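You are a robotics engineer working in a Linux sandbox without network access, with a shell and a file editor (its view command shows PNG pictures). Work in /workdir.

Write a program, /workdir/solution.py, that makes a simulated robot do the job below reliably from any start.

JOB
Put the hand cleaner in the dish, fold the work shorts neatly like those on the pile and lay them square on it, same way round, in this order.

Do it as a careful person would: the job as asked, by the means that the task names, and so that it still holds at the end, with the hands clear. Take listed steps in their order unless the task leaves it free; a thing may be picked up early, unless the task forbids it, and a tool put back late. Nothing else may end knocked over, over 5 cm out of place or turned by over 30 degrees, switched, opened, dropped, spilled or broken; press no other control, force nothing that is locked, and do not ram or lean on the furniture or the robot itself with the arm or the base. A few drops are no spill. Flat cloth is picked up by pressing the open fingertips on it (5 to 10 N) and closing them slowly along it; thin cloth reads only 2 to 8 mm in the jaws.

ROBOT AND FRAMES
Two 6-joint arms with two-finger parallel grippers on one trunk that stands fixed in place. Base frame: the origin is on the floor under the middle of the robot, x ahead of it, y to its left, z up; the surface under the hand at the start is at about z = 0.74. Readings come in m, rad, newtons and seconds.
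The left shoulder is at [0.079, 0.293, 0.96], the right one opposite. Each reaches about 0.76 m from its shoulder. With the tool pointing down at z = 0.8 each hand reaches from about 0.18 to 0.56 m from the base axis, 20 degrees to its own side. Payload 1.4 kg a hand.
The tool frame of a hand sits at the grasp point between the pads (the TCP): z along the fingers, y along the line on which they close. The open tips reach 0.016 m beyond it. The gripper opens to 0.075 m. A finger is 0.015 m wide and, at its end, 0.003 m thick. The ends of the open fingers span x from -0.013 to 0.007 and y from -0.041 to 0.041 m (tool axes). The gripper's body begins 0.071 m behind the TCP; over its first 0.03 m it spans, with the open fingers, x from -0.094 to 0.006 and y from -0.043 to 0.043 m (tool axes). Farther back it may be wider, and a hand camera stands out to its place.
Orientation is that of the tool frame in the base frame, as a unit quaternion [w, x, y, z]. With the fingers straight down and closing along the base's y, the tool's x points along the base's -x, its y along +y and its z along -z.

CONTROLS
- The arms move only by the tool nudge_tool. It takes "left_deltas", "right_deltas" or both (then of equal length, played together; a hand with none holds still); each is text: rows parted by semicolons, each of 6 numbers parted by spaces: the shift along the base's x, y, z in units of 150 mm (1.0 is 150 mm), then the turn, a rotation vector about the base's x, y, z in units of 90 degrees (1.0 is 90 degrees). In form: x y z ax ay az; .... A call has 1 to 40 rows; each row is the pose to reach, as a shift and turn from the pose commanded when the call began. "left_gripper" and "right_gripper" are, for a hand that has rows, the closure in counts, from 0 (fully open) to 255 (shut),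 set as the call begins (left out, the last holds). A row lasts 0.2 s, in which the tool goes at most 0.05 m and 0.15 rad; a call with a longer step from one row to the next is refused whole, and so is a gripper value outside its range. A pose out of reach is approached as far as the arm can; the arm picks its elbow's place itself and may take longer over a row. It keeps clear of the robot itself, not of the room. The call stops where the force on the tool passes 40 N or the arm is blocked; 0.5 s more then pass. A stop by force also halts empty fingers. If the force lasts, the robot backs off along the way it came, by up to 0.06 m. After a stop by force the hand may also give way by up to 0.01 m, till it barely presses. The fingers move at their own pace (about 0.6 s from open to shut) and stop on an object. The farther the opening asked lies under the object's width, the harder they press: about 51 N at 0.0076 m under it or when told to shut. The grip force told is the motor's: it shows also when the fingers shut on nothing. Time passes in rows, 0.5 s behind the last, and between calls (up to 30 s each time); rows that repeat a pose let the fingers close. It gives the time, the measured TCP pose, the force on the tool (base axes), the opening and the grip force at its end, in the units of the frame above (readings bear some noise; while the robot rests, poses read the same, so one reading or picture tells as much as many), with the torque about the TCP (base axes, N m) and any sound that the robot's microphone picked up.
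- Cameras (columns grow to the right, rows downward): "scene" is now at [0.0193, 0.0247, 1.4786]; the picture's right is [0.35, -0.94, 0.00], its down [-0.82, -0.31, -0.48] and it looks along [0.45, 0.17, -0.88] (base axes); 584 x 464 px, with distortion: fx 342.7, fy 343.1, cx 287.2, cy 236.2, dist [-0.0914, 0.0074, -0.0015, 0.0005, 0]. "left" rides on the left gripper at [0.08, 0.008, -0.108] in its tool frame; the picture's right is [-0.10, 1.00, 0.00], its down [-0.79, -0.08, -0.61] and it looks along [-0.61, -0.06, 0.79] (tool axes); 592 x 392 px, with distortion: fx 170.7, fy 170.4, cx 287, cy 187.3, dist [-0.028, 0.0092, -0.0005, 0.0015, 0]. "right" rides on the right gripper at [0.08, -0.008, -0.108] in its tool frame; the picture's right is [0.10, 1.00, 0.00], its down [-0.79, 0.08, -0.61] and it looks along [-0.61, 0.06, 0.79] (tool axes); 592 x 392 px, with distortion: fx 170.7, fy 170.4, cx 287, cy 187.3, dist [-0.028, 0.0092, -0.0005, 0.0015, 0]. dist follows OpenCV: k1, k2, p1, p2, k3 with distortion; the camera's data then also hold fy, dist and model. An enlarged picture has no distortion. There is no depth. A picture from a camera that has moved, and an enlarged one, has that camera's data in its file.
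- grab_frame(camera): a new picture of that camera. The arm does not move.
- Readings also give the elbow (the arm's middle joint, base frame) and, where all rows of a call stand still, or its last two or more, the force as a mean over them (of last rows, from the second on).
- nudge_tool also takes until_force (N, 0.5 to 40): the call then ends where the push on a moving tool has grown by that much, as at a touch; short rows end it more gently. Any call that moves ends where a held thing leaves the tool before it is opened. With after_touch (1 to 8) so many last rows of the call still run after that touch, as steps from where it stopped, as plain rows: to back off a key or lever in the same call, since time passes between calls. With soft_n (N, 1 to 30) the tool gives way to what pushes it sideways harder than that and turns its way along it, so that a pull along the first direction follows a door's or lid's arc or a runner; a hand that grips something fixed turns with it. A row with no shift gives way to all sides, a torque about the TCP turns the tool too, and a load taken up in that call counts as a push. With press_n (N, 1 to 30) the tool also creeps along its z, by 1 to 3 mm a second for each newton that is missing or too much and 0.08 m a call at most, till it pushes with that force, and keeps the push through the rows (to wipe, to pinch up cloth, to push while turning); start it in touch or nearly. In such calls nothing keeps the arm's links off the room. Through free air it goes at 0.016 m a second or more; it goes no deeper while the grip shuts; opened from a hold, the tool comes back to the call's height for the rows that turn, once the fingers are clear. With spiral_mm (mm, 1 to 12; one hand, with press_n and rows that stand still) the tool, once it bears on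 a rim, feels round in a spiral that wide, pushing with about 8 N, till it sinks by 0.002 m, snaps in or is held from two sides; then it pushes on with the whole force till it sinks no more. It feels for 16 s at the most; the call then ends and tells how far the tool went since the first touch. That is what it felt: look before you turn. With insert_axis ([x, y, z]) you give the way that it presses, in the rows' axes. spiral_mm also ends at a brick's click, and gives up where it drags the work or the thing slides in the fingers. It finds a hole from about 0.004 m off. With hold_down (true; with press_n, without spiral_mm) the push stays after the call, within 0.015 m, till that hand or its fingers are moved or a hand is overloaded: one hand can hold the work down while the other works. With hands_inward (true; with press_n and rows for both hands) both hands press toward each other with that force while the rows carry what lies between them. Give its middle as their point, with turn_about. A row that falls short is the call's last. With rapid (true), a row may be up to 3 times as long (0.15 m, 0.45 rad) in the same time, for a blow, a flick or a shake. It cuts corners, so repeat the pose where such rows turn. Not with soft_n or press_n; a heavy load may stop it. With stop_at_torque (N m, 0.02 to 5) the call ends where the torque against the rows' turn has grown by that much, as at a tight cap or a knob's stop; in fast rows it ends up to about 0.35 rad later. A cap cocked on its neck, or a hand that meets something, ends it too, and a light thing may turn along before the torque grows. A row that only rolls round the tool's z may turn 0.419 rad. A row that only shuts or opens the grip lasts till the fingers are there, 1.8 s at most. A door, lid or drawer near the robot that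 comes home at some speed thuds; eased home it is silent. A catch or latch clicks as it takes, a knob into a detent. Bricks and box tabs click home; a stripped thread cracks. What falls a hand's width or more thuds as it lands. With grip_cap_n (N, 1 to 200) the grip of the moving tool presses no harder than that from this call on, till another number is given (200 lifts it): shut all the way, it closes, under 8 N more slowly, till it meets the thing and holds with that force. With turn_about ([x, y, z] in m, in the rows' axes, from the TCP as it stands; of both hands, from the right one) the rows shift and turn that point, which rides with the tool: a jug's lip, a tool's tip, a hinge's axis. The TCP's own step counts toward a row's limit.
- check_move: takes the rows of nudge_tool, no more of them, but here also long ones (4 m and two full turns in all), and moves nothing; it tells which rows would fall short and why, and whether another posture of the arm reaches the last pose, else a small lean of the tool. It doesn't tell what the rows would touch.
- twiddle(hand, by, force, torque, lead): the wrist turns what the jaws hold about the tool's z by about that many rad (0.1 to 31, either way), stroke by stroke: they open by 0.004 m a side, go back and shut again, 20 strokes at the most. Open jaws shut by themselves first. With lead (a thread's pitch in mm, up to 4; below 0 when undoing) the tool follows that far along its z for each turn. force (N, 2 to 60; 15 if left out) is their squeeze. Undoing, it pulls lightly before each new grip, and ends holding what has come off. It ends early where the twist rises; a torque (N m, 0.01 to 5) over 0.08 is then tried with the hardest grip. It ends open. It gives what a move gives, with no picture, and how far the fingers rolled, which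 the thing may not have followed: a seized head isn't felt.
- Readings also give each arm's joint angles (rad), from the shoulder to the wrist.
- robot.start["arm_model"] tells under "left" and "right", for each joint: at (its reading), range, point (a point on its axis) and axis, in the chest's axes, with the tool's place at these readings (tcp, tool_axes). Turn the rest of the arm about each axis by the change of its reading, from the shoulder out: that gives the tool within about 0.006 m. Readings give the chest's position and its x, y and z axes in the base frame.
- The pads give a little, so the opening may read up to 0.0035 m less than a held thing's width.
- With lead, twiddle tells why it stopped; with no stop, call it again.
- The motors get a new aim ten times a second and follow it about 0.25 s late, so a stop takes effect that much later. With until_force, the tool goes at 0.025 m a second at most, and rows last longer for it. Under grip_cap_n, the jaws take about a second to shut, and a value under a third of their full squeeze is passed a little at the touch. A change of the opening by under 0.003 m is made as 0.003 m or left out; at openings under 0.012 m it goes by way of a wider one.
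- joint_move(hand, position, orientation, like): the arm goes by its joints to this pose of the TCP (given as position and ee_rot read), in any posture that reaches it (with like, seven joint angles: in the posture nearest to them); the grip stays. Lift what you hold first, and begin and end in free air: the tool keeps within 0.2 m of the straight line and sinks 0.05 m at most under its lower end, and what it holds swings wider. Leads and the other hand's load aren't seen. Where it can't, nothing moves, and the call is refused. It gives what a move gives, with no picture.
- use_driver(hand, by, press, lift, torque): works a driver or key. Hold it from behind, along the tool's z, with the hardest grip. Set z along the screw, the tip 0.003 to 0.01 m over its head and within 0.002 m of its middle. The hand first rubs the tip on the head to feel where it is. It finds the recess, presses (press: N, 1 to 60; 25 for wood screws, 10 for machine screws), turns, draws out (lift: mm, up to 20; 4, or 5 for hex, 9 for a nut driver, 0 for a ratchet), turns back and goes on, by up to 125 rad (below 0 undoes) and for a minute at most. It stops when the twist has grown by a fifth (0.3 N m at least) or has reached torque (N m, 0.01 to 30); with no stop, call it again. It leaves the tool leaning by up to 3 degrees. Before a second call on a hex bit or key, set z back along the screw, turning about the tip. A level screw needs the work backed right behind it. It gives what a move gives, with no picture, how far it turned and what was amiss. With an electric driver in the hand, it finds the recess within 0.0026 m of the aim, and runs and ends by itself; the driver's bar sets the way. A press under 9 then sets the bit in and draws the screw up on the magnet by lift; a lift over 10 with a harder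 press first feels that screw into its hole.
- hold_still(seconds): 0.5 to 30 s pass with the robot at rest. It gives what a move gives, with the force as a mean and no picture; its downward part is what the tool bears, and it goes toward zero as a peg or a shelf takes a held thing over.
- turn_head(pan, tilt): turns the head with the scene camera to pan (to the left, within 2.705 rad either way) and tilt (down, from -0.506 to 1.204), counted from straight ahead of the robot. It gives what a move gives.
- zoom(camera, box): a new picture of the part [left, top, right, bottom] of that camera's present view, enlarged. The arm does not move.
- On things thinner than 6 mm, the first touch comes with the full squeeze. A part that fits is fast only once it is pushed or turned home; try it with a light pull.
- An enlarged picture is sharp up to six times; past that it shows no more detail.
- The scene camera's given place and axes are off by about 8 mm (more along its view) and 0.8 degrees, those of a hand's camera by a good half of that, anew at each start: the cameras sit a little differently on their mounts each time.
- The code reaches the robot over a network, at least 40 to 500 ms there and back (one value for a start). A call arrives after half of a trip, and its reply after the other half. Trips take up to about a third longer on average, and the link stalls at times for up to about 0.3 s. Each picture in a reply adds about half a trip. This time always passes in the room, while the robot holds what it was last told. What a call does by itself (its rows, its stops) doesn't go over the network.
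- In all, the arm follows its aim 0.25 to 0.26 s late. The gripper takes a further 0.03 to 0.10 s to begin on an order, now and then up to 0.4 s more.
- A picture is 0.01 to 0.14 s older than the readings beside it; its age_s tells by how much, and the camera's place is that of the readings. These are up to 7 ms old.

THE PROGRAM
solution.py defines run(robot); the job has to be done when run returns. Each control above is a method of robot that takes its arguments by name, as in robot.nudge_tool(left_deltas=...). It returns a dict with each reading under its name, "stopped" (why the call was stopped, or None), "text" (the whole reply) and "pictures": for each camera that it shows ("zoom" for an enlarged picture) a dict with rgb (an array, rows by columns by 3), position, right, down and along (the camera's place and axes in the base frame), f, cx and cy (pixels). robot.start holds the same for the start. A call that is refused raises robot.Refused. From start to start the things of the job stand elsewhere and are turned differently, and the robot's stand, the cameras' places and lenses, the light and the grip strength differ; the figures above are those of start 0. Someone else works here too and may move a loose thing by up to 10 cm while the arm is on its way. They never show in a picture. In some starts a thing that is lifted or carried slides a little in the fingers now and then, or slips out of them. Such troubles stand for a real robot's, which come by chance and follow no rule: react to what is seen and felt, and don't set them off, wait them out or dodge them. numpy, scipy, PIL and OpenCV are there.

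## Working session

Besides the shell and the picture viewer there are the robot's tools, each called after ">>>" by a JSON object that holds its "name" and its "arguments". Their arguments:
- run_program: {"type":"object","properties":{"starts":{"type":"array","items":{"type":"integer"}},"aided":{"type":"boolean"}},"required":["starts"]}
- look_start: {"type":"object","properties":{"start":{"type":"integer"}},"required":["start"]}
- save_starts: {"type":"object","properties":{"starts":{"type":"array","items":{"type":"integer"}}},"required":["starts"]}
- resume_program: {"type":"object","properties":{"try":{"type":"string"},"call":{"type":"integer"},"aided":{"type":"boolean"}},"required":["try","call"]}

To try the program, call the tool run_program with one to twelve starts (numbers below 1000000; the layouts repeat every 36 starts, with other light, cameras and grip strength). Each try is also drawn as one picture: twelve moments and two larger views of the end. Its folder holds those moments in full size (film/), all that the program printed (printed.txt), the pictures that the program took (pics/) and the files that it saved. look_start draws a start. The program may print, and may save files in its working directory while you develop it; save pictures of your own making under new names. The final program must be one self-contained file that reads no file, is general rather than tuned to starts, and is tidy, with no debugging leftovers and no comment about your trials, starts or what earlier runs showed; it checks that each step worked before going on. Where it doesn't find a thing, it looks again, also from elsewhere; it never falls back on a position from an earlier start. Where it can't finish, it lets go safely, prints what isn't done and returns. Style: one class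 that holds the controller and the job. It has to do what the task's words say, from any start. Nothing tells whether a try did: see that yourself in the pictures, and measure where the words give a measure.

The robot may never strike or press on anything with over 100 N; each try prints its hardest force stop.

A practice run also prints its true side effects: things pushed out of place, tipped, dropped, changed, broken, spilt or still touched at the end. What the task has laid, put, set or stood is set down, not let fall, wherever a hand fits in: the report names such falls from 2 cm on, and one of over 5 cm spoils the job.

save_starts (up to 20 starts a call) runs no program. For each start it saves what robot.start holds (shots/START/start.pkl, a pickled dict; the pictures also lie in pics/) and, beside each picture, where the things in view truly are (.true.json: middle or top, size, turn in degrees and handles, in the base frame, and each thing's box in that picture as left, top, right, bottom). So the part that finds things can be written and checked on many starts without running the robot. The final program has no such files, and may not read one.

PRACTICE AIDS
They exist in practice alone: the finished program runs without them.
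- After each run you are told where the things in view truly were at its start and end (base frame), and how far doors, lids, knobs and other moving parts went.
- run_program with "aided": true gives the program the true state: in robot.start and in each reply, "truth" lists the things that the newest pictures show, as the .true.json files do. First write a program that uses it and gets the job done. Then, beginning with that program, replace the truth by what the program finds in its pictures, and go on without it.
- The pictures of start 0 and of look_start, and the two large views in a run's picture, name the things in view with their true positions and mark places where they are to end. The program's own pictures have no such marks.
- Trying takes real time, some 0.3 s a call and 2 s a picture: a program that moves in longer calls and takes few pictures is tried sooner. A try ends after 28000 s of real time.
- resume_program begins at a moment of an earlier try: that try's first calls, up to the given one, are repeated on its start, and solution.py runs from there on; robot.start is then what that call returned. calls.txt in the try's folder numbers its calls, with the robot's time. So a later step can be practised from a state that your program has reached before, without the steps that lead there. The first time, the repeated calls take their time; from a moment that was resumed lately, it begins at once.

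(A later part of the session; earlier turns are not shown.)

View /workdir/pics/sheet0.png

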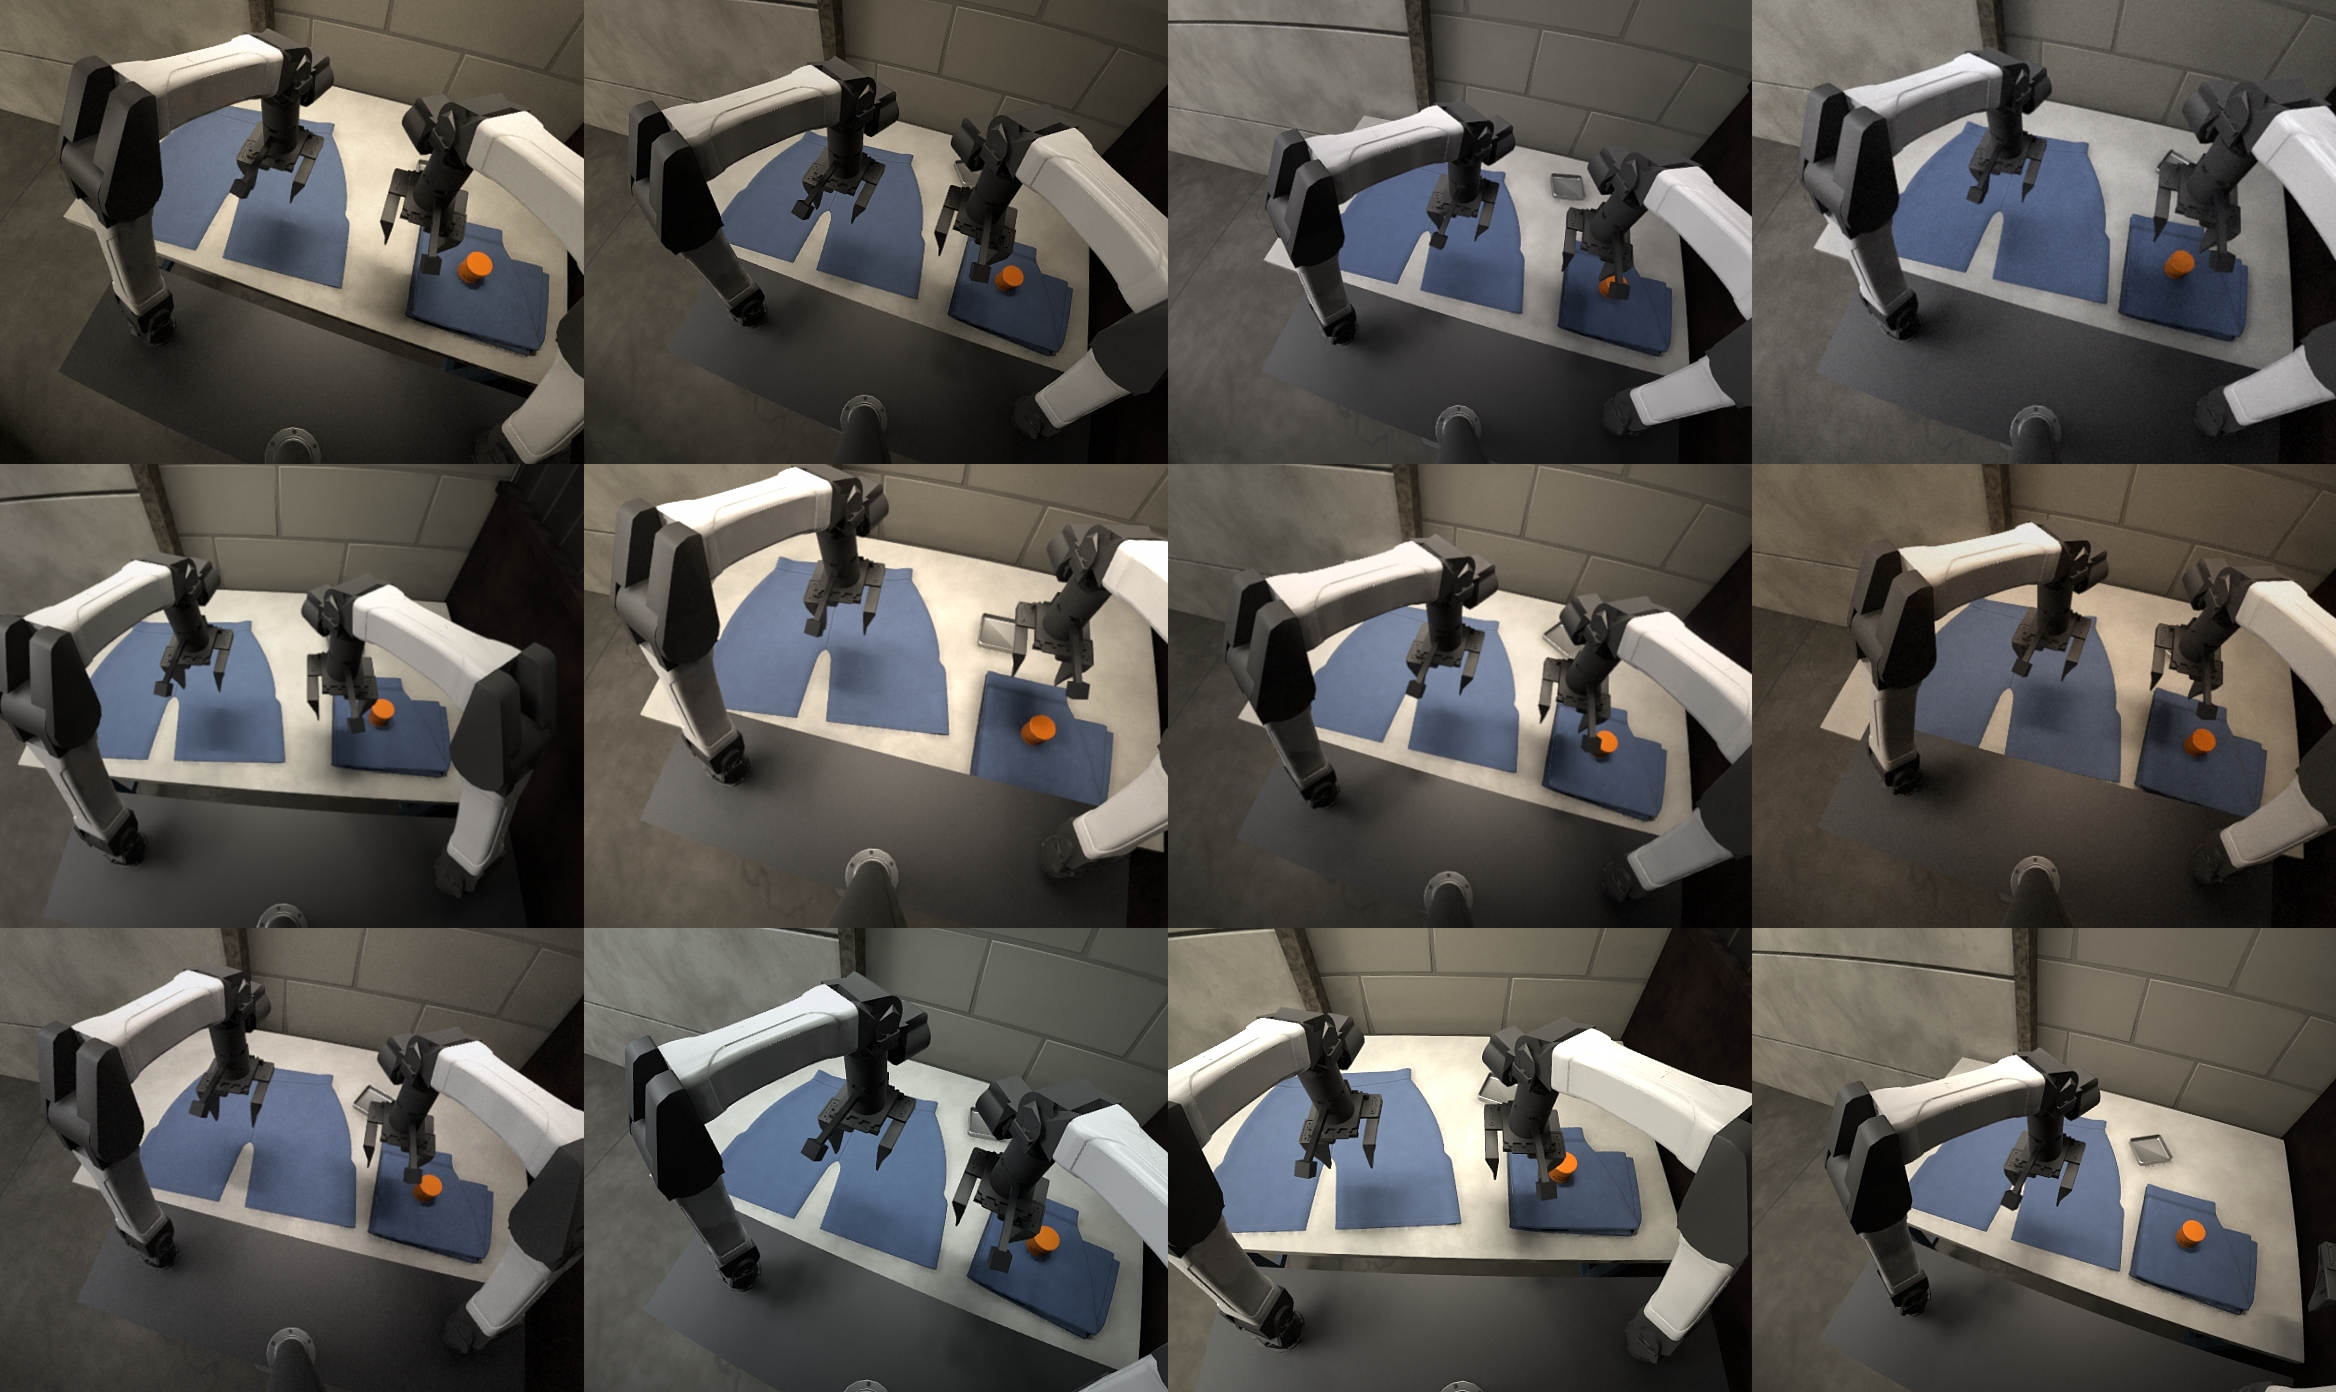

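```bash
mkdir -p /workdir/dev; cd /workdir; cat > dev/base.py <<'EOF'
import numpy as np, cv2, time, pickle
from scipy.spatial.transform import Rotation as Rot
DOWN = Rot.from_matrix(np.diag([-1.,1,-1]))
def q2r(q): return Rot.from_quat([q[1],q[2],q[3],q[0]])
class B:
    def __init__(s, robot):
        s.r=robot; s.last=robot.start
        s.cmd={h:(np.array(robot.start[h+'_position']), q2r(robot.start[h+'_ee_rot'])) for h in ('left','right')}
    def go(s, speed=0.04, grip=None, hold=0, rspeed=0.12, **kw):
        tg={h:kw.pop(h) for h in ('left','right') if h in kw}
        n=1
        for h,(p,R) in tg.items():
            p0,R0=s.cmd[h]
            n=max(n,int(np.ceil(np.linalg.norm(np.array(p)-p0)/speed)),int(np.ceil((R*R0.inv()).magnitude()/rspeed)))
        args={}
        for h,(p,R) in tg.items():
            p0,R0=s.cmd[h]
            d=np.array(p)-p0; rv=(R*R0.inv()).as_rotvec()
            rows=[np.r_[d*t/0.15, rv*t/(np.pi/2)] for t in list(np.arange(1,n+1)/n)+[1]*hold]
            args[h+'_deltas']='; '.join(' '.join('%.5f'%v for v in r) for r in rows)
            if grip is not None: args[h+'_gripper']=grip
            s.cmd[h]=(np.array(p,float),R)
        s.last=s.r.nudge_tool(**args,**kw)
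        return s.last
    def show(s,tag=''):
        L=s.last
        print(tag,'t',L['time_s'],L['stopped'])
        for h in ('left','right'):
            if h+'_position' in L:
                print('  ',h,'cmd',s.cmd[h][0].round(4),'err',((np.array(L[h+'_position'])-s.cmd[h][0])*1000).round(1),'rot',np.degrees((q2r(L[h+'_ee_rot'])*s.cmd[h][1].inv()).as_rotvec()).round(1),'F',L[h+'_ft_force'],'op',L[h+'_opening'],L[h+'_grip_force'])
def yaw(d,pitch=0): return Rot.from_euler('z',d,degrees=True)*Rot.from_euler('y',-pitch,degrees=True)*DOWN
EOF
cat dev/base.py > solution.py; cat >> solution.py <<'EOF'
def run(robot):
    b=B(robot)
    r=b.go(left=([0.2,0.62,1.0],yaw(45)),right=([0.2,-0.62,1.0],yaw(-45)))
    print(r['text']); print(r.keys(), r['pictures'].keys())
    b.show()
    r=robot.turn_head(pan=0.0,tilt=1.1); print(r['text'], r['pictures'].keys())
    r=robot.grab_frame(camera='scene')
    r=robot.turn_head(pan=-0.6,tilt=1.0)
    r=robot.zoom(camera='scene',box=[200,150,400,320]); print(r['text']); print({k:v for k,v in r['pictures']['zoom'].items() if k!='rgb'}, r['pictures']['zoom']['rgb'].shape)
    r=robot.turn_head(pan=0.55,tilt=0.95)
    r=robot.zoom(camera='scene',box=[140,110,440,350])
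    for p,R in [([0.25,-0.29,0.9],yaw(0,0)),([0.36,-0.5,0.87],yaw(90,0)),([0.40,-0.1,0.87],yaw(-90,0)),([0.5,-0.29,0.9],yaw(0,-10))]:
        b.go(right=(b.cmd['right'][0]*[1,1,0]+[0,0,0.95],b.cmd['right'][1]))
        b.go(right=(np.array(p)*[1,1,0]+[0,0,0.95],R))
        b.go(right=(p,R)); b.show()
        robot.zoom(camera='right',box=[120,0,470,230])
EOF
```

```text
(no output)
```

>>> {"name": "run_program", "arguments": {"starts": [0], "aided": true}}

```text
start 0: the program ran to its end; ended at 23 s after 23 calls; force stops 1, the hardest at 40 N; side effects: none; picture: runs/004_start0/film.png
truly, at the start (base frame, m): hand cleaner middle [0.409, -0.25, 0.798], turned -87.0 degrees; dish top [0.661, -0.146, 0.744], turned -82.0 degrees; blue work shorts middle [0.5, 0.342, 0.743], its own corners (two of the hem, then the upper outer ends) [[0.238, 0.639, 0.746], [0.288, 0.007, 0.746], [0.756, 0.163, 0.747], [0.725, 0.554, 0.751]], the middle of its top edge [0.741, 0.361, 0.742], 100% lying open; folded blue shorts middle [0.416, -0.293, 0.764], turned -86.0 degrees; folded blue shorts middle [0.397, -0.294, 0.748], turned -88.0 degrees; dish middle [0.661, -0.146, 0.75], turned -82.0 degrees
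truly, at the end (base frame, m): hand cleaner middle [0.409, -0.25, 0.798], turned -87.0 degrees; dish top [0.661, -0.146, 0.744], turned -82.0 degrees; blue work shorts middle [0.5, 0.342, 0.743], its own corners (two of the hem, then the upper outer ends) [[0.238, 0.639, 0.746], [0.288, 0.007, 0.746], [0.756, 0.163, 0.747], [0.725, 0.554, 0.751]], the middle of its top edge [0.741, 0.361, 0.742], 100% lying open; folded blue shorts middle [0.416, -0.293, 0.764], turned -86.0 degrees; folded blue shorts middle [0.397, -0.294, 0.748], turned -88.0 degrees
 cmd [0.2  0.62 1.  ] err [ 31.6 -88.4 -12.3] rot [ 0.4  0.2 -9.7] F [1.7, 2.6, 1.0] op 0.0751 0.1
   right cmd [ 0.2  -0.62  1.  ] err [ 26.2 200.9  15.5] rot [12.3 -0.1 21. ] F [1.2, 2.0, 1.5] op 0.0751 0.1
time_s: 4.6
left_position: [0.2316, 0.5313, 0.9877]
left_ee_rot: [0.001, -0.302, 0.953, 0.003]
left_ft_force: [1.8, 2.4, 0.4]
left_moment: [0.03, 0.0, -0.04]
left_opening: 0.0751
left_grip_force: 0.0
left_joint angles: [-0.888, 0.218, 0.0, 1.552, 1.367, 1.576, -0.274]
left_elbow: [0.1088, 0.3599, 1.2179]
right_position: [0.2251, -0.4203, 1.0154]
right_ee_rot: [-0.042, 0.206, 0.973, 0.094]
right_ft_force: [1.3, 2.2, 2.2]
right_moment: [0.14, 0.12, 0.03]
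right_opening: 0.0751
right_grip_force: 0.1
right_joint angles: [-0.677, 0.051, 0.0, 1.674, 1.58, 1.442, -0.271]
right_elbow: [0.086, -0.3209, 1.2238]
chest position: [-0.0001, 0.0002, 0.96]
chest axes: [[1.0, 0.0, 0.0], [0.0, 1.0, -0.0001], [0.0, 0.0001, 1.0]]
head pan, tilt: [0.002, 1.1]
hardest press of base, trunk or arm so far: 32 N
stops so far: 1 dict_keys([])
2.68 times; it has an f, cx and cy of its own
{'position': array([ 0.0161, -0.0422,  1.4839]), 'right': array([-5.637e-01, -8.260e-01,  1.000e-04]), 'down': array([-0.6956,  0.4747, -0.5392]), 'along': array([ 0.4453, -0.3041, -0.8421]), 'f': 918.0, 'cx': 256.7, 'cy': 233.8, 'age_s': 0.046} (462, 584, 3)
 t 11.8 None
   left cmd [0.2  0.62 1.  ] err [ 31.6 -88.7 -12.4] rot [ 0.4  0.  -9.8] F [-0.3, 0.2, 0.0] op 0.0751 0.0
   right cmd [ 0.25 -0.29  0.9 ] err [  26.9 -143.    63.5] rot [  3.8 -14.9 -21.6] F [-1.7, 2.8, 9.9] op 0.0748 0.1
 t 15.7 stopped in row 2 (right hand): the arm was blocked (forearm on something outside); the commanded pose is now the measured one
   left cmd [0.2  0.62 1.  ] err [ 31.4 -88.5 -12.4] rot [ 0.4  0.  -9.8] F [-0.1, 1.1, 1.0] op 0.0751 0.0
   right cmd [ 0.36 -0.5   0.87] err [-66.8  49.5 105.3] rot [ 16.1  -7.7 -93.4] F [-1.2, 1.4, -0.2] op 0.0751 0.1
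 t 19.3 None
   left cmd [0.2  0.62 1.  ] err [ 31.4 -88.5 -12.4] rot [ 0.4  0.  -9.7] F [0.4, -0.2, -0.5] op 0.0751 0.1
   right cmd [ 0.4  -0.1   0.87] err [ -92.9 -328.    94.5] rot [ -6.9 -14.2  71.4] F [0.9, -1.4, 4.2] op 0.0751 0.1
 t 22.8 stopped in row 2 (right hand): the arm was blocked; the commanded pose is now the measured one
   left cmd [0.2  0.62 1.  ] err [ 31.4 -88.5 -12.4] rot [ 0.4  0.  -9.7] F [0.4, 1.2, 0.8] op 0.0751 0.1
   right cmd [ 0.5  -0.29  0.9 ] err [-188.6 -159.4  121. ] rot [  8.6 -17.3  -2.3] F [-1.9, 2.2, -1.8] op 0.0751 0.1
```

```bash
cd /workdir/runs/004_start0; ls . pics film; head -c 3500 printed.txt; cat calls.txt | cut -c1-200 | head -8
```

```text
.:
calls.txt
film
film.png
pics
printed.txt
solution.py

film:
00_0s.png
01_0s.png
02_5s.png
03_5s.png
04_11s.png
05_11s.png
06_16s.png
07_16s.png
08_22s.png
09_22s.png
10_23s.png
11_23s.png

pics:
000_left.json
000_left.png
000_right.json
000_right.png
000_scene.json
000_scene.png
003_scene.json
003_scene.png
005_zoom.json
005_zoom.png
007_zoom.json
007_zoom.png
012_zoom.json
012_zoom.png
016_zoom.json
016_zoom.png
021_zoom.json
021_zoom.png
026_zoom.json
026_zoom.png
time_s: 3.3
left_position: [0.2316, 0.5316, 0.9877]
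left_ee_rot: [0.0, -0.303, 0.953, 0.004]
left_ft_force: [1.7, 2.6, 1.0]
left_moment: [0.03, 0.01, -0.01]
left_opening: 0.0751
left_grip_force: 0.1
left_joint angles: [-0.888, 0.218, 0.0, 1.552, 1.365, 1.576, -0.274]
left_elbow: [0.1088, 0.3599, 1.2179]
right_position: [0.2262, -0.4191, 1.0155]
right_ee_rot: [-0.04, 0.206, 0.973, 0.099]
right_ft_force: [1.2, 2.0, 1.5]
right_moment: [0.19, 0.1, -0.03]
right_opening: 0.0751
right_grip_force: 0.1
right_joint angles: [-0.677, 0.051, 0.0, 1.672, 1.58, 1.431, -0.272]
right_elbow: [0.086, -0.3209, 1.2238]
left joints allow a turn about the tool's z of: [1.745, -2.443]
right joints allow a turn about the tool's z of: [0.0, 0.0]
the right forearm leant on something, up to 42 N
chest position: [-0.0001, 0.0002, 0.96]
chest axes: [[1.0, 0.0, 0.0], [0.0, 1.0, -0.0001], [0.0, 0.0001, 1.0]]
head pan, tilt: [0.361, 1.075]
hardest press of base, trunk or arm so far: 32 N
stops so far: 1
stopped in row 14 (right hand): the arm was blocked (forearm on something outside); the commanded pose is now the measured one
dict_keys(['stopped', 'text', 'time_s', 'left_position', 'left_ee_rot', 'left_ft_force', 'left_moment', 'left_opening', 'left_grip_force', 'left_joint angles', 'left_elbow', 'right_position', 'right_ee_rot', 'right_ft_force', 'right_moment', 'right_opening', 'right_grip_force', 'right_joint angles', 'right_elbow', "left joints allow a turn about the tool's z of", "right joints allow a turn about the tool's z of", 'the right forearm leant on something, up to 42 N', 'chest position', 'chest axes', 'head pan, tilt', 'hardest press of base, trunk or arm so far', 'stops so far', 'stopped in row 14 (right hand)', 'truth', 'pictures']) dict_keys([])
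 t 3.3 stopped in row 14 (right hand): the arm was blocked (forearm on something outside); the commanded pose is now the measured one
   left cmd [0.2  0.62 1.  ] err [ 31.6 -88.4 -12.3] rot [ 0.4  0.2 -9.7] F [1.7, 2.6, 1.0] op 0.0751 0.1
   right cmd [ 0.2  -0.62  1.  ] err [ 26.2 200.9  15.5] rot [12.3 -0.1 21. ] F [1.2, 2.0, 1.5] op 0.0751 0.1
time_s: 4.6
left_position: [0.2316, 0.5313, 0.9877]
left_ee_rot: [0.001, -0.302, 0.953, 0.003]
left_ft_force: [1.8, 2.4, 0.4]
left_moment: [0.03, 0.0, -0.04]
left_opening: 0.0751
left_grip_force: 0.0
left_joint angles: [-0.888, 0.218, 0.0, 1.552, 1.367, 1.576, -0.274]
left_elbow: [0.1088, 0.3599, 1.2179]
right_position: [0.2251, -0.4203, 1.0154]
right_ee_rot: [-0.042, 0.206, 0.973, 0.094]
right_ft_force: [1.3, 2.2, 2.2]
right_moment: [0.14, 0.12, 0.03]
right_opening: 0.0751
right_grip_force: 0.1
right_joint angles: [-0.677, 0.051, 0.0, 1.674, 1.58, 1.442, -0.271]
right_elbow: [0.086, -0.3209, 1.2238]
chest position: [-0.0001, 0.0002, 0.96]
chest axes: [[1.0, 0.0, 0.0], [0.0, 1.0, -0.0001], [0.0, 0.0001, 1.0]]
head pan, tilt: [0.002, 1.1]
hardest press of base, trunk or arm so far: 32 N
stops so far: 1 dict_keys([])
2.68 times; it has an f, cx and cy of its own
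{'position': array([ 0.0161, -0.0422,  1.4839]), 'right': array([-5.637e-01, -8.260e-01,  1.000e-04]), 'down': array([-0.6956,  0.4747, -0.5392]), 'along': array([ 0.4453, -0.3041, -0.8421]), 'f': 918.0, 'cx': 256.7, 'cy': 233.8, 'age_s': 0.046} (462, 584, 3)
 t 11.8 None
   left cmd [0.2  0.62 1.  ] err [ 31.6 -88.7 -12.4] rot [ 0.4  0.  -9.8] F [-0.3, 0.2, 0.0] op 0.0751 0.0
   right cmd [ 0.25 -0.29  0.9 ] err [  26.9 -143.    63.5] rot [  3.8 -14.9 -21.6] F [-1.7, 2.8, 9.9] op 0.0748 0.1
 t 15.7 stopped 1 3.3 s nudge_tool
2 4.6 s turn_head
3 4.8 s grab_frame
4 6.4 s turn_head
5 6.5 s zoom
6 8.4 s turn_head
7 8.6 s zoom
8 9.7 s nudge_tool
```

View /workdir/runs/004_start0/film.png

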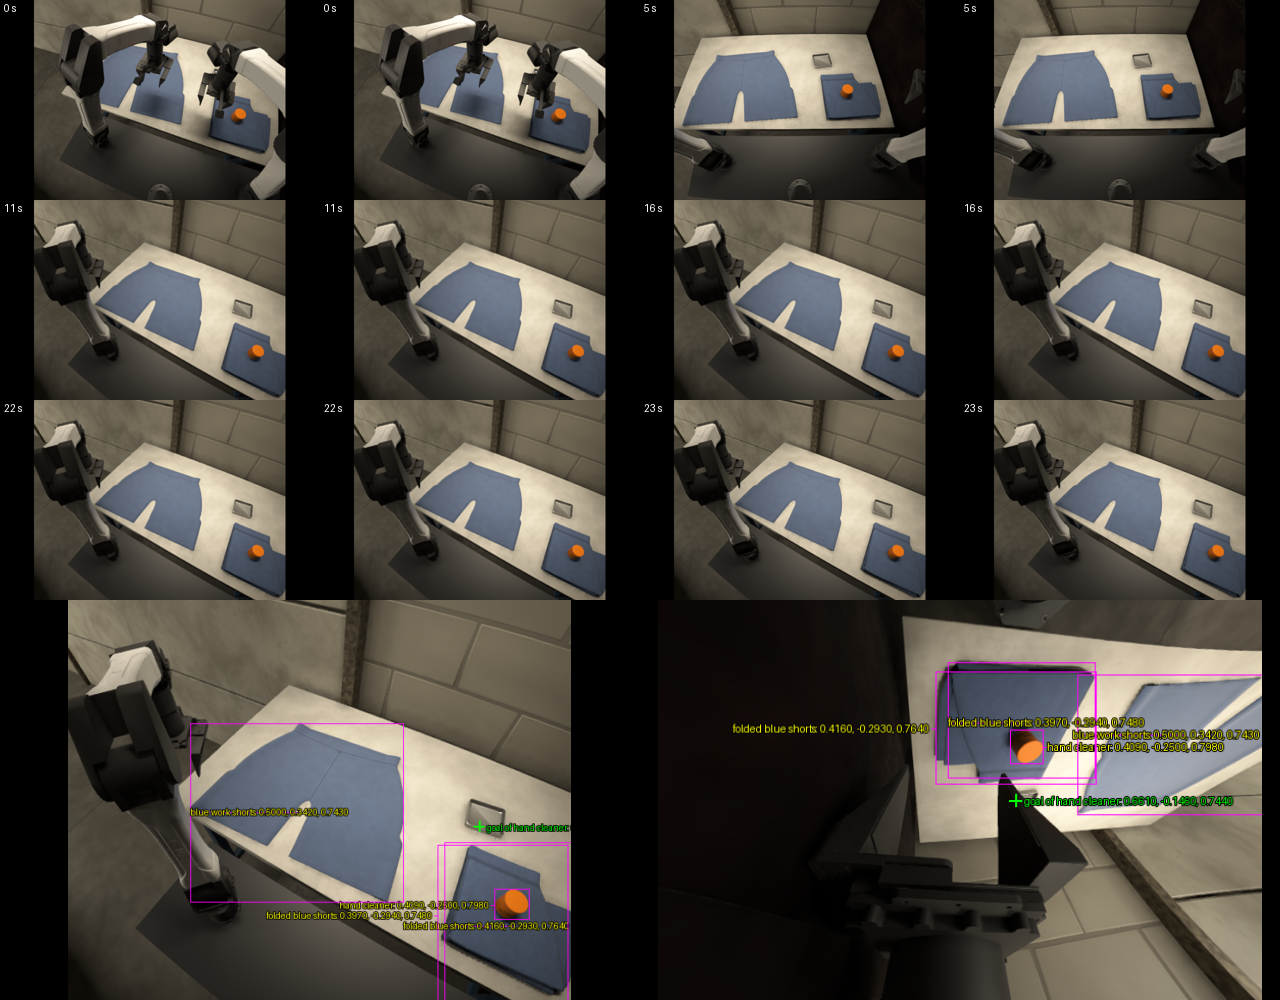

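```bash
cd /workdir; python3 -c "
from PIL import Image
import numpy as np
ims=[Image.open(f'runs/004_start0/pics/{n}.png') for n in ['003_scene','005_zoom','007_zoom','016_zoom']]
W=Image.new('RGB',(592*2,464*2))
for j,im in enumerate(ims):
    a=(255*(np.array(im)/255.)**0.7).astype(np.uint8)
    W.paste(Image.fromarray(a),(592*(j%2),464*(j//2)))
W.save('pics/a.png')
"
```

```text
(no output)
```

View /workdir/pics/a.png

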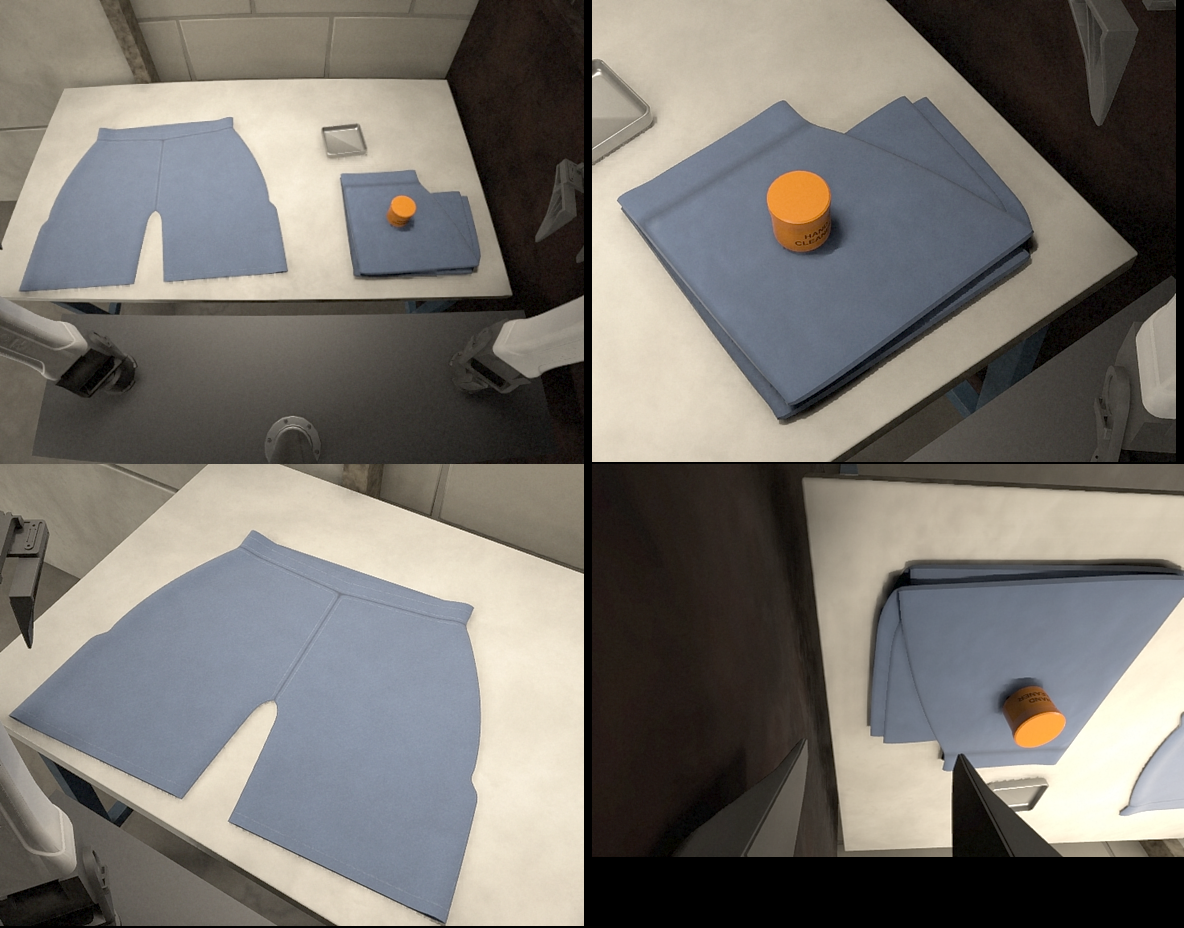

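```bash
cd /workdir; cat > dev/viz.py <<'EOF'
import numpy as np, cv2, json
from PIL import Image
def load(path):
    c=json.load(open(path+'.json'))
    c={k:(np.array(v) if isinstance(v,list) else v) for k,v in c.items()}
    c['rgb']=np.array(Image.open(path+'.png').convert('RGB'))
    return c
def proj(c,P):
    d=np.asarray(P,float)-c['position']
    z=d@c['along']; x=d@c['right']/z; y=d@c['down']/z
    if 'dist' in c:
        k1,k2,p1,p2,k3=c['dist']; r2=x*x+y*y; g=1+k1*r2+k2*r2**2+k3*r2**3
        x,y=x*g+2*p1*x*y+p2*(r2+2*x*x), y*g+p1*(r2+2*y*y)+2*p2*x*y
    return np.stack([c['f']*x+c['cx'], c.get('fy',c['f'])*y+c['cy']],-1)
def ray(c,uv):
    uv=np.asarray(uv,float).reshape(-1,1,2)
    K=np.array([[c['f'],0,c['cx']],[0,c.get('fy',c['f']),c['cy']],[0,0,1]])
    n=cv2.undistortPoints(uv,K,np.array(c.get('dist',np.zeros(5)),float)).reshape(-1,2)
    return n[:,:1]*c['right']+n[:,1:]*c['down']+c['along']
def back(c,uv,z):
    r=ray(c,uv); return c['position']+r*((z-c['position'][2])/r[:,2:])
def top(c,z=0.744,x=(0.1,1.0),y=(-0.65,0.8),res=0.00125,grid=True,gamma=0.7):
    X,Y=np.meshgrid(np.arange(x[1],x[0],-res),np.arange(y[1],y[0],-res),indexing='ij')
    uv=proj(c,np.stack([X,Y,np.full_like(X,z)],-1)).astype(np.float32)
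    im=cv2.remap(c['rgb'],uv[...,0],uv[...,1],cv2.INTER_LINEAR)
    im=(255*(im/255.)**gamma).astype(np.uint8)
    if grid:
        for gx in np.arange(np.ceil(x[0]*10),x[1]*10)/10:
            r=int(round((x[1]-gx)/res)); im[min(r,len(im)-1),::4]=(255,0,0); cv2.putText(im,'%.1f'%gx,(2,r-2),0,0.4,(255,255,0))
        for gy in np.arange(np.ceil(y[0]*10),y[1]*10)/10:
            r=int(round((y[1]-gy)/res)); im[::4,min(r,im.shape[1]-1)]=(255,0,0); cv2.putText(im,'%.1f'%gy,(r+2,12),0,0.4,(255,255,0))
    return im
def sheet(paths,out,cols=3,scale=1.0,gamma=0.7):
    ims=[(255*(np.array(Image.open(p).convert('RGB'))/255.)**gamma).astype(np.uint8) if isinstance(p,str) else p for p in paths]
    ims=[cv2.resize(i,None,fx=scale,fy=scale,interpolation=cv2.INTER_AREA) for i in ims]
    h=max(i.shape[0] for i in ims); w=max(i.shape[1] for i in ims)
    W=np.zeros((h*((len(ims)+cols-1)//cols),w*cols,3),np.uint8)
    for j,i in enumerate(ims):
        W[h*(j//cols):h*(j//cols)+i.shape[0],w*(j%cols):w*(j%cols)+i.shape[1]]=i
    Image.fromarray(W).save(out)
EOF
python3 -c "
import sys; sys.path.insert(0,'dev')
from viz import *
c=load('runs/004_start0/pics/003_scene')
Image.fromarray(top(c)).save('pics/a.png')
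for z in (0.85,0.88,0.895,0.92): print(z,back(c,[[60,316],[300,314],[525,311],[292,440],[110,372],[476,370]],z).round(3).tolist())
print(back(c,[[64,88],[446,80],[510,295],[0,297]],0.74).round(3))
"; grep -n "stopped\|err" runs/004_start0/printed.txt | head -0
```

```text
0.85 [[0.169, 0.437, 0.85], [0.181, -0.023, 0.85], [0.179, -0.46, 0.85], [-0.029, -0.007, 0.85], [0.072, 0.314, 0.85], [0.075, -0.335, 0.85]]
0.88 [[0.162, 0.416, 0.88], [0.173, -0.022, 0.88], [0.172, -0.438, 0.88], [-0.026, -0.007, 0.88], [0.069, 0.299, 0.88], [0.072, -0.319, 0.88]]
0.895 [[0.159, 0.405, 0.895], [0.169, -0.022, 0.895], [0.168, -0.427, 0.895], [-0.025, -0.007, 0.895], [0.068, 0.292, 0.895], [0.071, -0.311, 0.895]]
0.92 [[0.153, 0.388, 0.92], [0.163, -0.021, 0.92], [0.162, -0.409, 0.92], [-0.023, -0.007, 0.92], [0.066, 0.279, 0.92], [0.069, -0.298, 0.92]]
[[ 0.952  0.749  0.74 ]
 [ 0.977 -0.524  0.74 ]
 [ 0.246 -0.514  0.74 ]
 [ 0.234  0.683  0.74 ]]
```

View /workdir/pics/a.png

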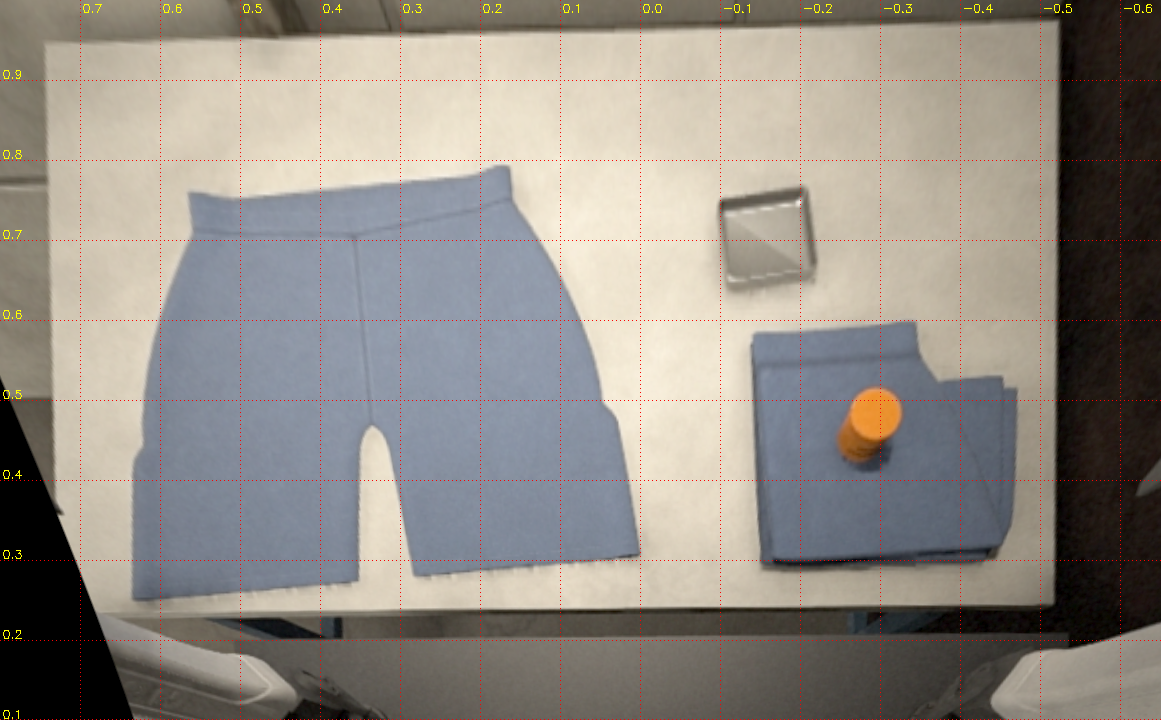

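```bash
cd /workdir; cat > dev/base.py <<'EOF'
import numpy as np, cv2, time, pickle
from scipy.spatial.transform import Rotation as Rot
DOWN = Rot.from_matrix(np.diag([-1.,1,-1]))
H=('left','right')
def q2r(q): return Rot.from_quat([q[1],q[2],q[3],q[0]])
def yaw(d,pitch=0): return Rot.from_euler('z',d,degrees=True)*Rot.from_euler('y',-pitch,degrees=True)*DOWN
def txt(rows): return '; '.join(' '.join('%.5f'%v for v in r) for r in rows)
class B:
    def __init__(s, robot):
        s.r=robot; s.last=robot.start
    def pos(s,h): return np.array(s.last[h+'_position'])
    def rot(s,h): return q2r(s.last[h+'_ee_rot'])
    def F(s,h): return np.array(s.last[h+'_ft_force'])
    def path(s, speed=0.04, grip=None, hold=0, rspeed=0.12, **kw):
        tg={h:kw.pop(h) for h in H if h in kw}
        K=len(next(iter(tg.values())))
        W={h:[(s.pos(h),s.rot(h))]+[(np.array(p,float),R if R is not None else s.rot(h)) for p,R in tg[h]] for h in tg}
        rows={h:[] for h in tg}
        for k in range(K):
            n=1
            for h in tg:
                (p0,R0),(p,R)=W[h][k],W[h][k+1]
                n=max(n,int(np.ceil(np.linalg.norm(p-p0)/speed)),int(np.ceil((R*R0.inv()).magnitude()/rspeed)))
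            for h in tg:
                (p0,R0),(p,R)=W[h][k],W[h][k+1]
                rv=(R*R0.inv()).as_rotvec()
                for t in np.arange(1,n+1)/n: rows[h].append((p0+(p-p0)*t,Rot.from_rotvec(rv*t)*R0))
        for h in tg: rows[h]+=[rows[h][-1]]*hold
        N=len(rows[next(iter(tg))]); ref={h:W[h][0] for h in tg}
        for i in range(0,N,40):
            args={}
            for h in tg:
                p0,R0=ref[h]
                args[h+'_deltas']=txt([np.r_[(p-p0)/0.15,(R*R0.inv()).as_rotvec()/(np.pi/2)] for p,R in rows[h][i:i+40]])
                ref[h]=rows[h][min(i+40,N)-1]
                if grip is not None: args[h+'_gripper']=int(grip)
            s.last=s.r.nudge_tool(**args,**kw)
            if s.last['stopped']: print('   STOP',s.last['stopped']); break
        return s.last
    def go(s,**kw):
        for h in H:
            if h in kw: kw[h]=[kw[h]]
        return s.path(**kw)
    def still(s,hands,n=2,grip=None,**kw):
        args={}
        for h in hands:
            args[h+'_deltas']=txt([np.zeros(6)]*n)
            if grip is not None: args[h+'_gripper']=int(grip)
        s.last=s.r.nudge_tool(**args,**kw); return s.last
    def show(s,tag='',hands=H):
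        L=s.last
        for h in hands:
            z=s.rot(h).as_matrix()
            print('%-10s t%.1f %s p%s z%s y%s F%s op %.4f g%.0f'%(tag,L['time_s'],h[0],s.pos(h).round(4),z[:,2].round(2),z[:,1].round(2),L[h+'_ft_force'],L[h+'_opening'],L[h+'_grip_force']))
    def snap(s,cam='scene'):
        r=s.r.grab_frame(camera=cam)
        for t in r.get('truth',[]):
            if 'own_corners' in t:
                s.cloth=t; print('   cloth',t['own_corners'],t['neck'],t['top_z'],t['lies_open'])
        return r
EOF
cat dev/base.py > solution.py; cat >> solution.py <<'EOF'
def run(robot):
    b=B(robot)
    robot.turn_head(pan=0.35,tilt=1.05)
    b.go(left=([0.33,0.50,0.80],yaw(90)),right=([0.27,-0.33,0.97],yaw(0))); b.show('above')
    b.go(left=([0.33,0.50,0.78],yaw(90))); b.show('above',['left'])
    b.snap('left')
    r=b.go(left=([0.33,0.50,0.74],None),speed=0.004,until_force=5); b.show('touch',['left']); print(r['text'].split('head pan')[1])
    r=b.still(['left'],8,press_n=7); b.show('press',['left']); print(r['text'].split('head pan')[1])
    b.snap('left')
    r=b.still(['left'],8,grip=255,press_n=7,grip_cap_n=30); b.show('shut',['left']); print(r['text'].split('head pan')[1])
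    b.snap('left')
    b.go(left=(b.pos('left')+[0,0,0.05],None),speed=0.015); b.show('lift',['left'])
    b.snap('left'); b.snap()
    b.go(left=(b.pos('left')+[0,-0.1,0.1],None),speed=0.02); b.show('lift',['left'])
    b.snap()
    b.go(left=(b.pos('left')+[0,-0.15,0.03],None),speed=0.02); b.show('lift',['left'])
    b.snap()
    b.go(left=(b.pos('left')+[0,-0.1,-0.15],None),speed=0.02); b.show('lift',['left'])
    b.snap()
    b.still(['left'],4,grip=0)
    b.go(left=([0.25,0.5,1.0],yaw(30))); b.snap()
EOF
```

```text
(no output)
```

>>> {"name": "run_program", "arguments": {"starts": [0], "aided": true}}

```text
start 0: the program ran to its end; ended at 30 s after 21 calls; force stops 0; side effects: none; picture: runs/005_start0/film.png
truly, at the start (base frame, m): hand cleaner middle [0.409, -0.25, 0.798], turned -87.0 degrees; dish top [0.661, -0.146, 0.744], turned -82.0 degrees; blue work shorts middle [0.5, 0.342, 0.743], its own corners (two of the hem, then the upper outer ends) [[0.238, 0.639, 0.746], [0.288, 0.007, 0.746], [0.756, 0.163, 0.747], [0.725, 0.554, 0.751]], the middle of its top edge [0.741, 0.361, 0.742], 100% lying open; folded blue shorts middle [0.416, -0.293, 0.764], turned -86.0 degrees; folded blue shorts middle [0.397, -0.294, 0.748], turned -88.0 degrees; dish middle [0.661, -0.146, 0.75], turned -82.0 degrees
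truly, at the end (base frame, m): hand cleaner middle [0.409, -0.25, 0.798], turned -87.0 degrees; dish top [0.661, -0.146, 0.744], turned -82.0 degrees; blue work shorts middle [0.455, 0.239, 0.749], its own corners (two of the hem, then the upper outer ends) [[0.277, 0.265, 0.745], [0.289, 0.004, 0.743], [0.741, 0.203, 0.744], [0.484, 0.483, 0.749]], the middle of its top edge [0.65, 0.38, 0.742], 60% lying open; folded blue shorts middle [0.416, -0.293, 0.764], turned -86.0 degrees; folded blue shorts middle [0.397, -0.294, 0.748], turned -88.0 degrees
5.4 l p[0.3331 0.5022 0.7817] z[ 0.    0.01 -1.  ] y[-1. -0. -0.] F[-0.2, -0.8, 1.2] op 0.0751 g0
   cloth [[0.238, 0.639, 0.746], [0.288, 0.007, 0.746], [0.756, 0.163, 0.747], [0.725, 0.554, 0.751]] [0.741, 0.361, 0.742] 0.759 1.0
   STOP stopped in row 9 (left hand): the force on the tool changed by as much as was asked; the commanded pose now lies on the row's line, as far along as the tool got
touch      t8.0 l p[0.3342 0.5028 0.7608] z[ 0.01  0.01 -1.  ] y[-1.   -0.   -0.01] F[0.6, 0.2, 1.1] op 0.0751 g0
, tilt: [0.351, 1.052]
stopped in row 9 (left hand): the force on the tool changed by as much as was asked; the commanded pose now lies on the row's line, as far along as the tool got
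press      t10.2 l p[0.3346 0.5032 0.7589] z[ 0.01  0.01 -1.  ] y[-1.   -0.   -0.01] F[-3.9, -2.5, 9.7] op 0.0748 g0
, tilt: [0.351, 1.052]
   cloth [[0.238, 0.639, 0.745], [0.288, 0.007, 0.744], [0.757, 0.162, 0.745], [0.725, 0.555, 0.75]] [0.741, 0.361, 0.742] 0.757 1.0
shut       t15.3 l p[0.3402 0.5035 0.759 ] z[ 0.03  0.01 -1.  ] y[-1.    0.   -0.03] F[-0.2, 0.6, 10.4] op 0.0044 g32
, tilt: [0.351, 1.052]
   cloth [[0.228, 0.597, 0.743], [0.288, 0.006, 0.743], [0.751, 0.176, 0.745], [0.703, 0.566, 0.75]] [0.727, 0.374, 0.742] 0.768 0.98
lift       t16.9 l p[0.3352 0.4988 0.7844] z[ 0.02 -0.01 -1.  ] y[-1.   -0.   -0.02] F[1.0, 1.0, -3.1] op 0.0044 g32
   cloth [[0.223, 0.583, 0.742], [0.289, 0.006, 0.743], [0.75, 0.18, 0.745], [0.695, 0.57, 0.75]] [0.723, 0.378, 0.742] 0.792 0.97
   cloth [[0.223, 0.583, 0.742], [0.289, 0.006, 0.743], [0.75, 0.18, 0.745], [0.695, 0.57, 0.75]] [0.723, 0.378, 0.742] 0.792 0.97
lift       t19.5 l p[0.3374 0.4042 0.8862] z[ 0.02  0.01 -1.  ] y[-1.   -0.   -0.02] F[4.2, 2.2, -0.7] op 0.0044 g32
   cloth [[0.268, 0.441, 0.775], [0.29, 0.004, 0.742], [0.747, 0.19, 0.745], [0.619, 0.56, 0.749]] [0.707, 0.386, 0.742] 0.894 0.81
lift       t21.9 l p[0.3334 0.2545 0.9144] z[-0.    0.01 -1.  ] y[-1. -0. -0.] F[-0.1, 0.8, -3.1] op 0.0044 g32
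   cloth [[0.272, 0.306, 0.802], [0.29, 0.004, 0.742], [0.741, 0.203, 0.745], [0.498, 0.496, 0.749]] [0.657, 0.383, 0.742] 0.923 0.63
lift       t24.7 l p[0.3401 0.1551 0.7761] z[ 0.03  0.01 -1.  ] y[-1.   -0.01 -0.03] F[1.0, 1.3, 2.9] op 0.0044 g32
   cloth [[0.278, 0.263, 0.746], [0.29, 0.004, 0.742], [0.741, 0.203, 0.745], [0.484, 0.483, 0.749]] [0.65, 0.38, 0.742] 0.785 0.6
   cloth [[0.277, 0.265, 0.745], [0.289, 0.004, 0.743], [0.741, 0.203, 0.744], [0.484, 0.483, 0.749]] [0.65, 0.38, 0.742] 0.785 0.6
```

```bash
cd /workdir; d=$(ls -d runs/*/ | tail -1); cat $d/printed.txt; python3 -c "
import sys,glob; sys.path.insert(0,'dev')
from viz import *
sheet([p for p in sorted(glob.glob('$d/pics/*.png')) if '/000_' not in p],'pics/a.png',3,0.8)"
```

```text
above      t4.5 l p[0.3268 0.4977 0.8018] z[-0. -0. -1.] y[-1.    0.01  0.  ] F[-3.5, -3.9, 2.0] op 0.0751 g0
above      t4.5 r p[ 0.2747 -0.3312  0.9695] z[ 0.01 -0.01 -1.  ] y[ 0.    1.   -0.01] F[3.8, -0.2, 1.2] op 0.0751 g0
above      t5.4 l p[0.3331 0.5022 0.7817] z[ 0.    0.01 -1.  ] y[-1. -0. -0.] F[-0.2, -0.8, 1.2] op 0.0751 g0
   cloth [[0.238, 0.639, 0.746], [0.288, 0.007, 0.746], [0.756, 0.163, 0.747], [0.725, 0.554, 0.751]] [0.741, 0.361, 0.742] 0.759 1.0
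   STOP stopped in row 9 (left hand): the force on the tool changed by as much as was asked; the commanded pose now lies on the row's line, as far along as the tool got
touch      t8.0 l p[0.3342 0.5028 0.7608] z[ 0.01  0.01 -1.  ] y[-1.   -0.   -0.01] F[0.6, 0.2, 1.1] op 0.0751 g0
, tilt: [0.351, 1.052]
stopped in row 9 (left hand): the force on the tool changed by as much as was asked; the commanded pose now lies on the row's line, as far along as the tool got
press      t10.2 l p[0.3346 0.5032 0.7589] z[ 0.01  0.01 -1.  ] y[-1.   -0.   -0.01] F[-3.9, -2.5, 9.7] op 0.0748 g0
, tilt: [0.351, 1.052]
   cloth [[0.238, 0.639, 0.745], [0.288, 0.007, 0.744], [0.757, 0.162, 0.745], [0.725, 0.555, 0.75]] [0.741, 0.361, 0.742] 0.757 1.0
shut       t15.3 l p[0.3402 0.5035 0.759 ] z[ 0.03  0.01 -1.  ] y[-1.    0.   -0.03] F[-0.2, 0.6, 10.4] op 0.0044 g32
, tilt: [0.351, 1.052]
   cloth [[0.228, 0.597, 0.743], [0.288, 0.006, 0.743], [0.751, 0.176, 0.745], [0.703, 0.566, 0.75]] [0.727, 0.374, 0.742] 0.768 0.98
lift       t16.9 l p[0.3352 0.4988 0.7844] z[ 0.02 -0.01 -1.  ] y[-1.   -0.   -0.02] F[1.0, 1.0, -3.1] op 0.0044 g32
   cloth [[0.223, 0.583, 0.742], [0.289, 0.006, 0.743], [0.75, 0.18, 0.745], [0.695, 0.57, 0.75]] [0.723, 0.378, 0.742] 0.792 0.97
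   cloth [[0.223, 0.583, 0.742], [0.289, 0.006, 0.743], [0.75, 0.18, 0.745], [0.695, 0.57, 0.75]] [0.723, 0.378, 0.742] 0.792 0.97
lift       t19.5 l p[0.3374 0.4042 0.8862] z[ 0.02  0.01 -1.  ] y[-1.   -0.   -0.02] F[4.2, 2.2, -0.7] op 0.0044 g32
   cloth [[0.268, 0.441, 0.775], [0.29, 0.004, 0.742], [0.747, 0.19, 0.745], [0.619, 0.56, 0.749]] [0.707, 0.386, 0.742] 0.894 0.81
lift       t21.9 l p[0.3334 0.2545 0.9144] z[-0.    0.01 -1.  ] y[-1. -0. -0.] F[-0.1, 0.8, -3.1] op 0.0044 g32
   cloth [[0.272, 0.306, 0.802], [0.29, 0.004, 0.742], [0.741, 0.203, 0.745], [0.498, 0.496, 0.749]] [0.657, 0.383, 0.742] 0.923 0.63
lift       t24.7 l p[0.3401 0.1551 0.7761] z[ 0.03  0.01 -1.  ] y[-1.   -0.01 -0.03] F[1.0, 1.3, 2.9] op 0.0044 g32
   cloth [[0.278, 0.263, 0.746], [0.29, 0.004, 0.742], [0.741, 0.203, 0.745], [0.484, 0.483, 0.749]] [0.65, 0.38, 0.742] 0.785 0.6
   cloth [[0.277, 0.265, 0.745], [0.289, 0.004, 0.743], [0.741, 0.203, 0.744], [0.484, 0.483, 0.749]] [0.65, 0.38, 0.742] 0.785 0.6
```

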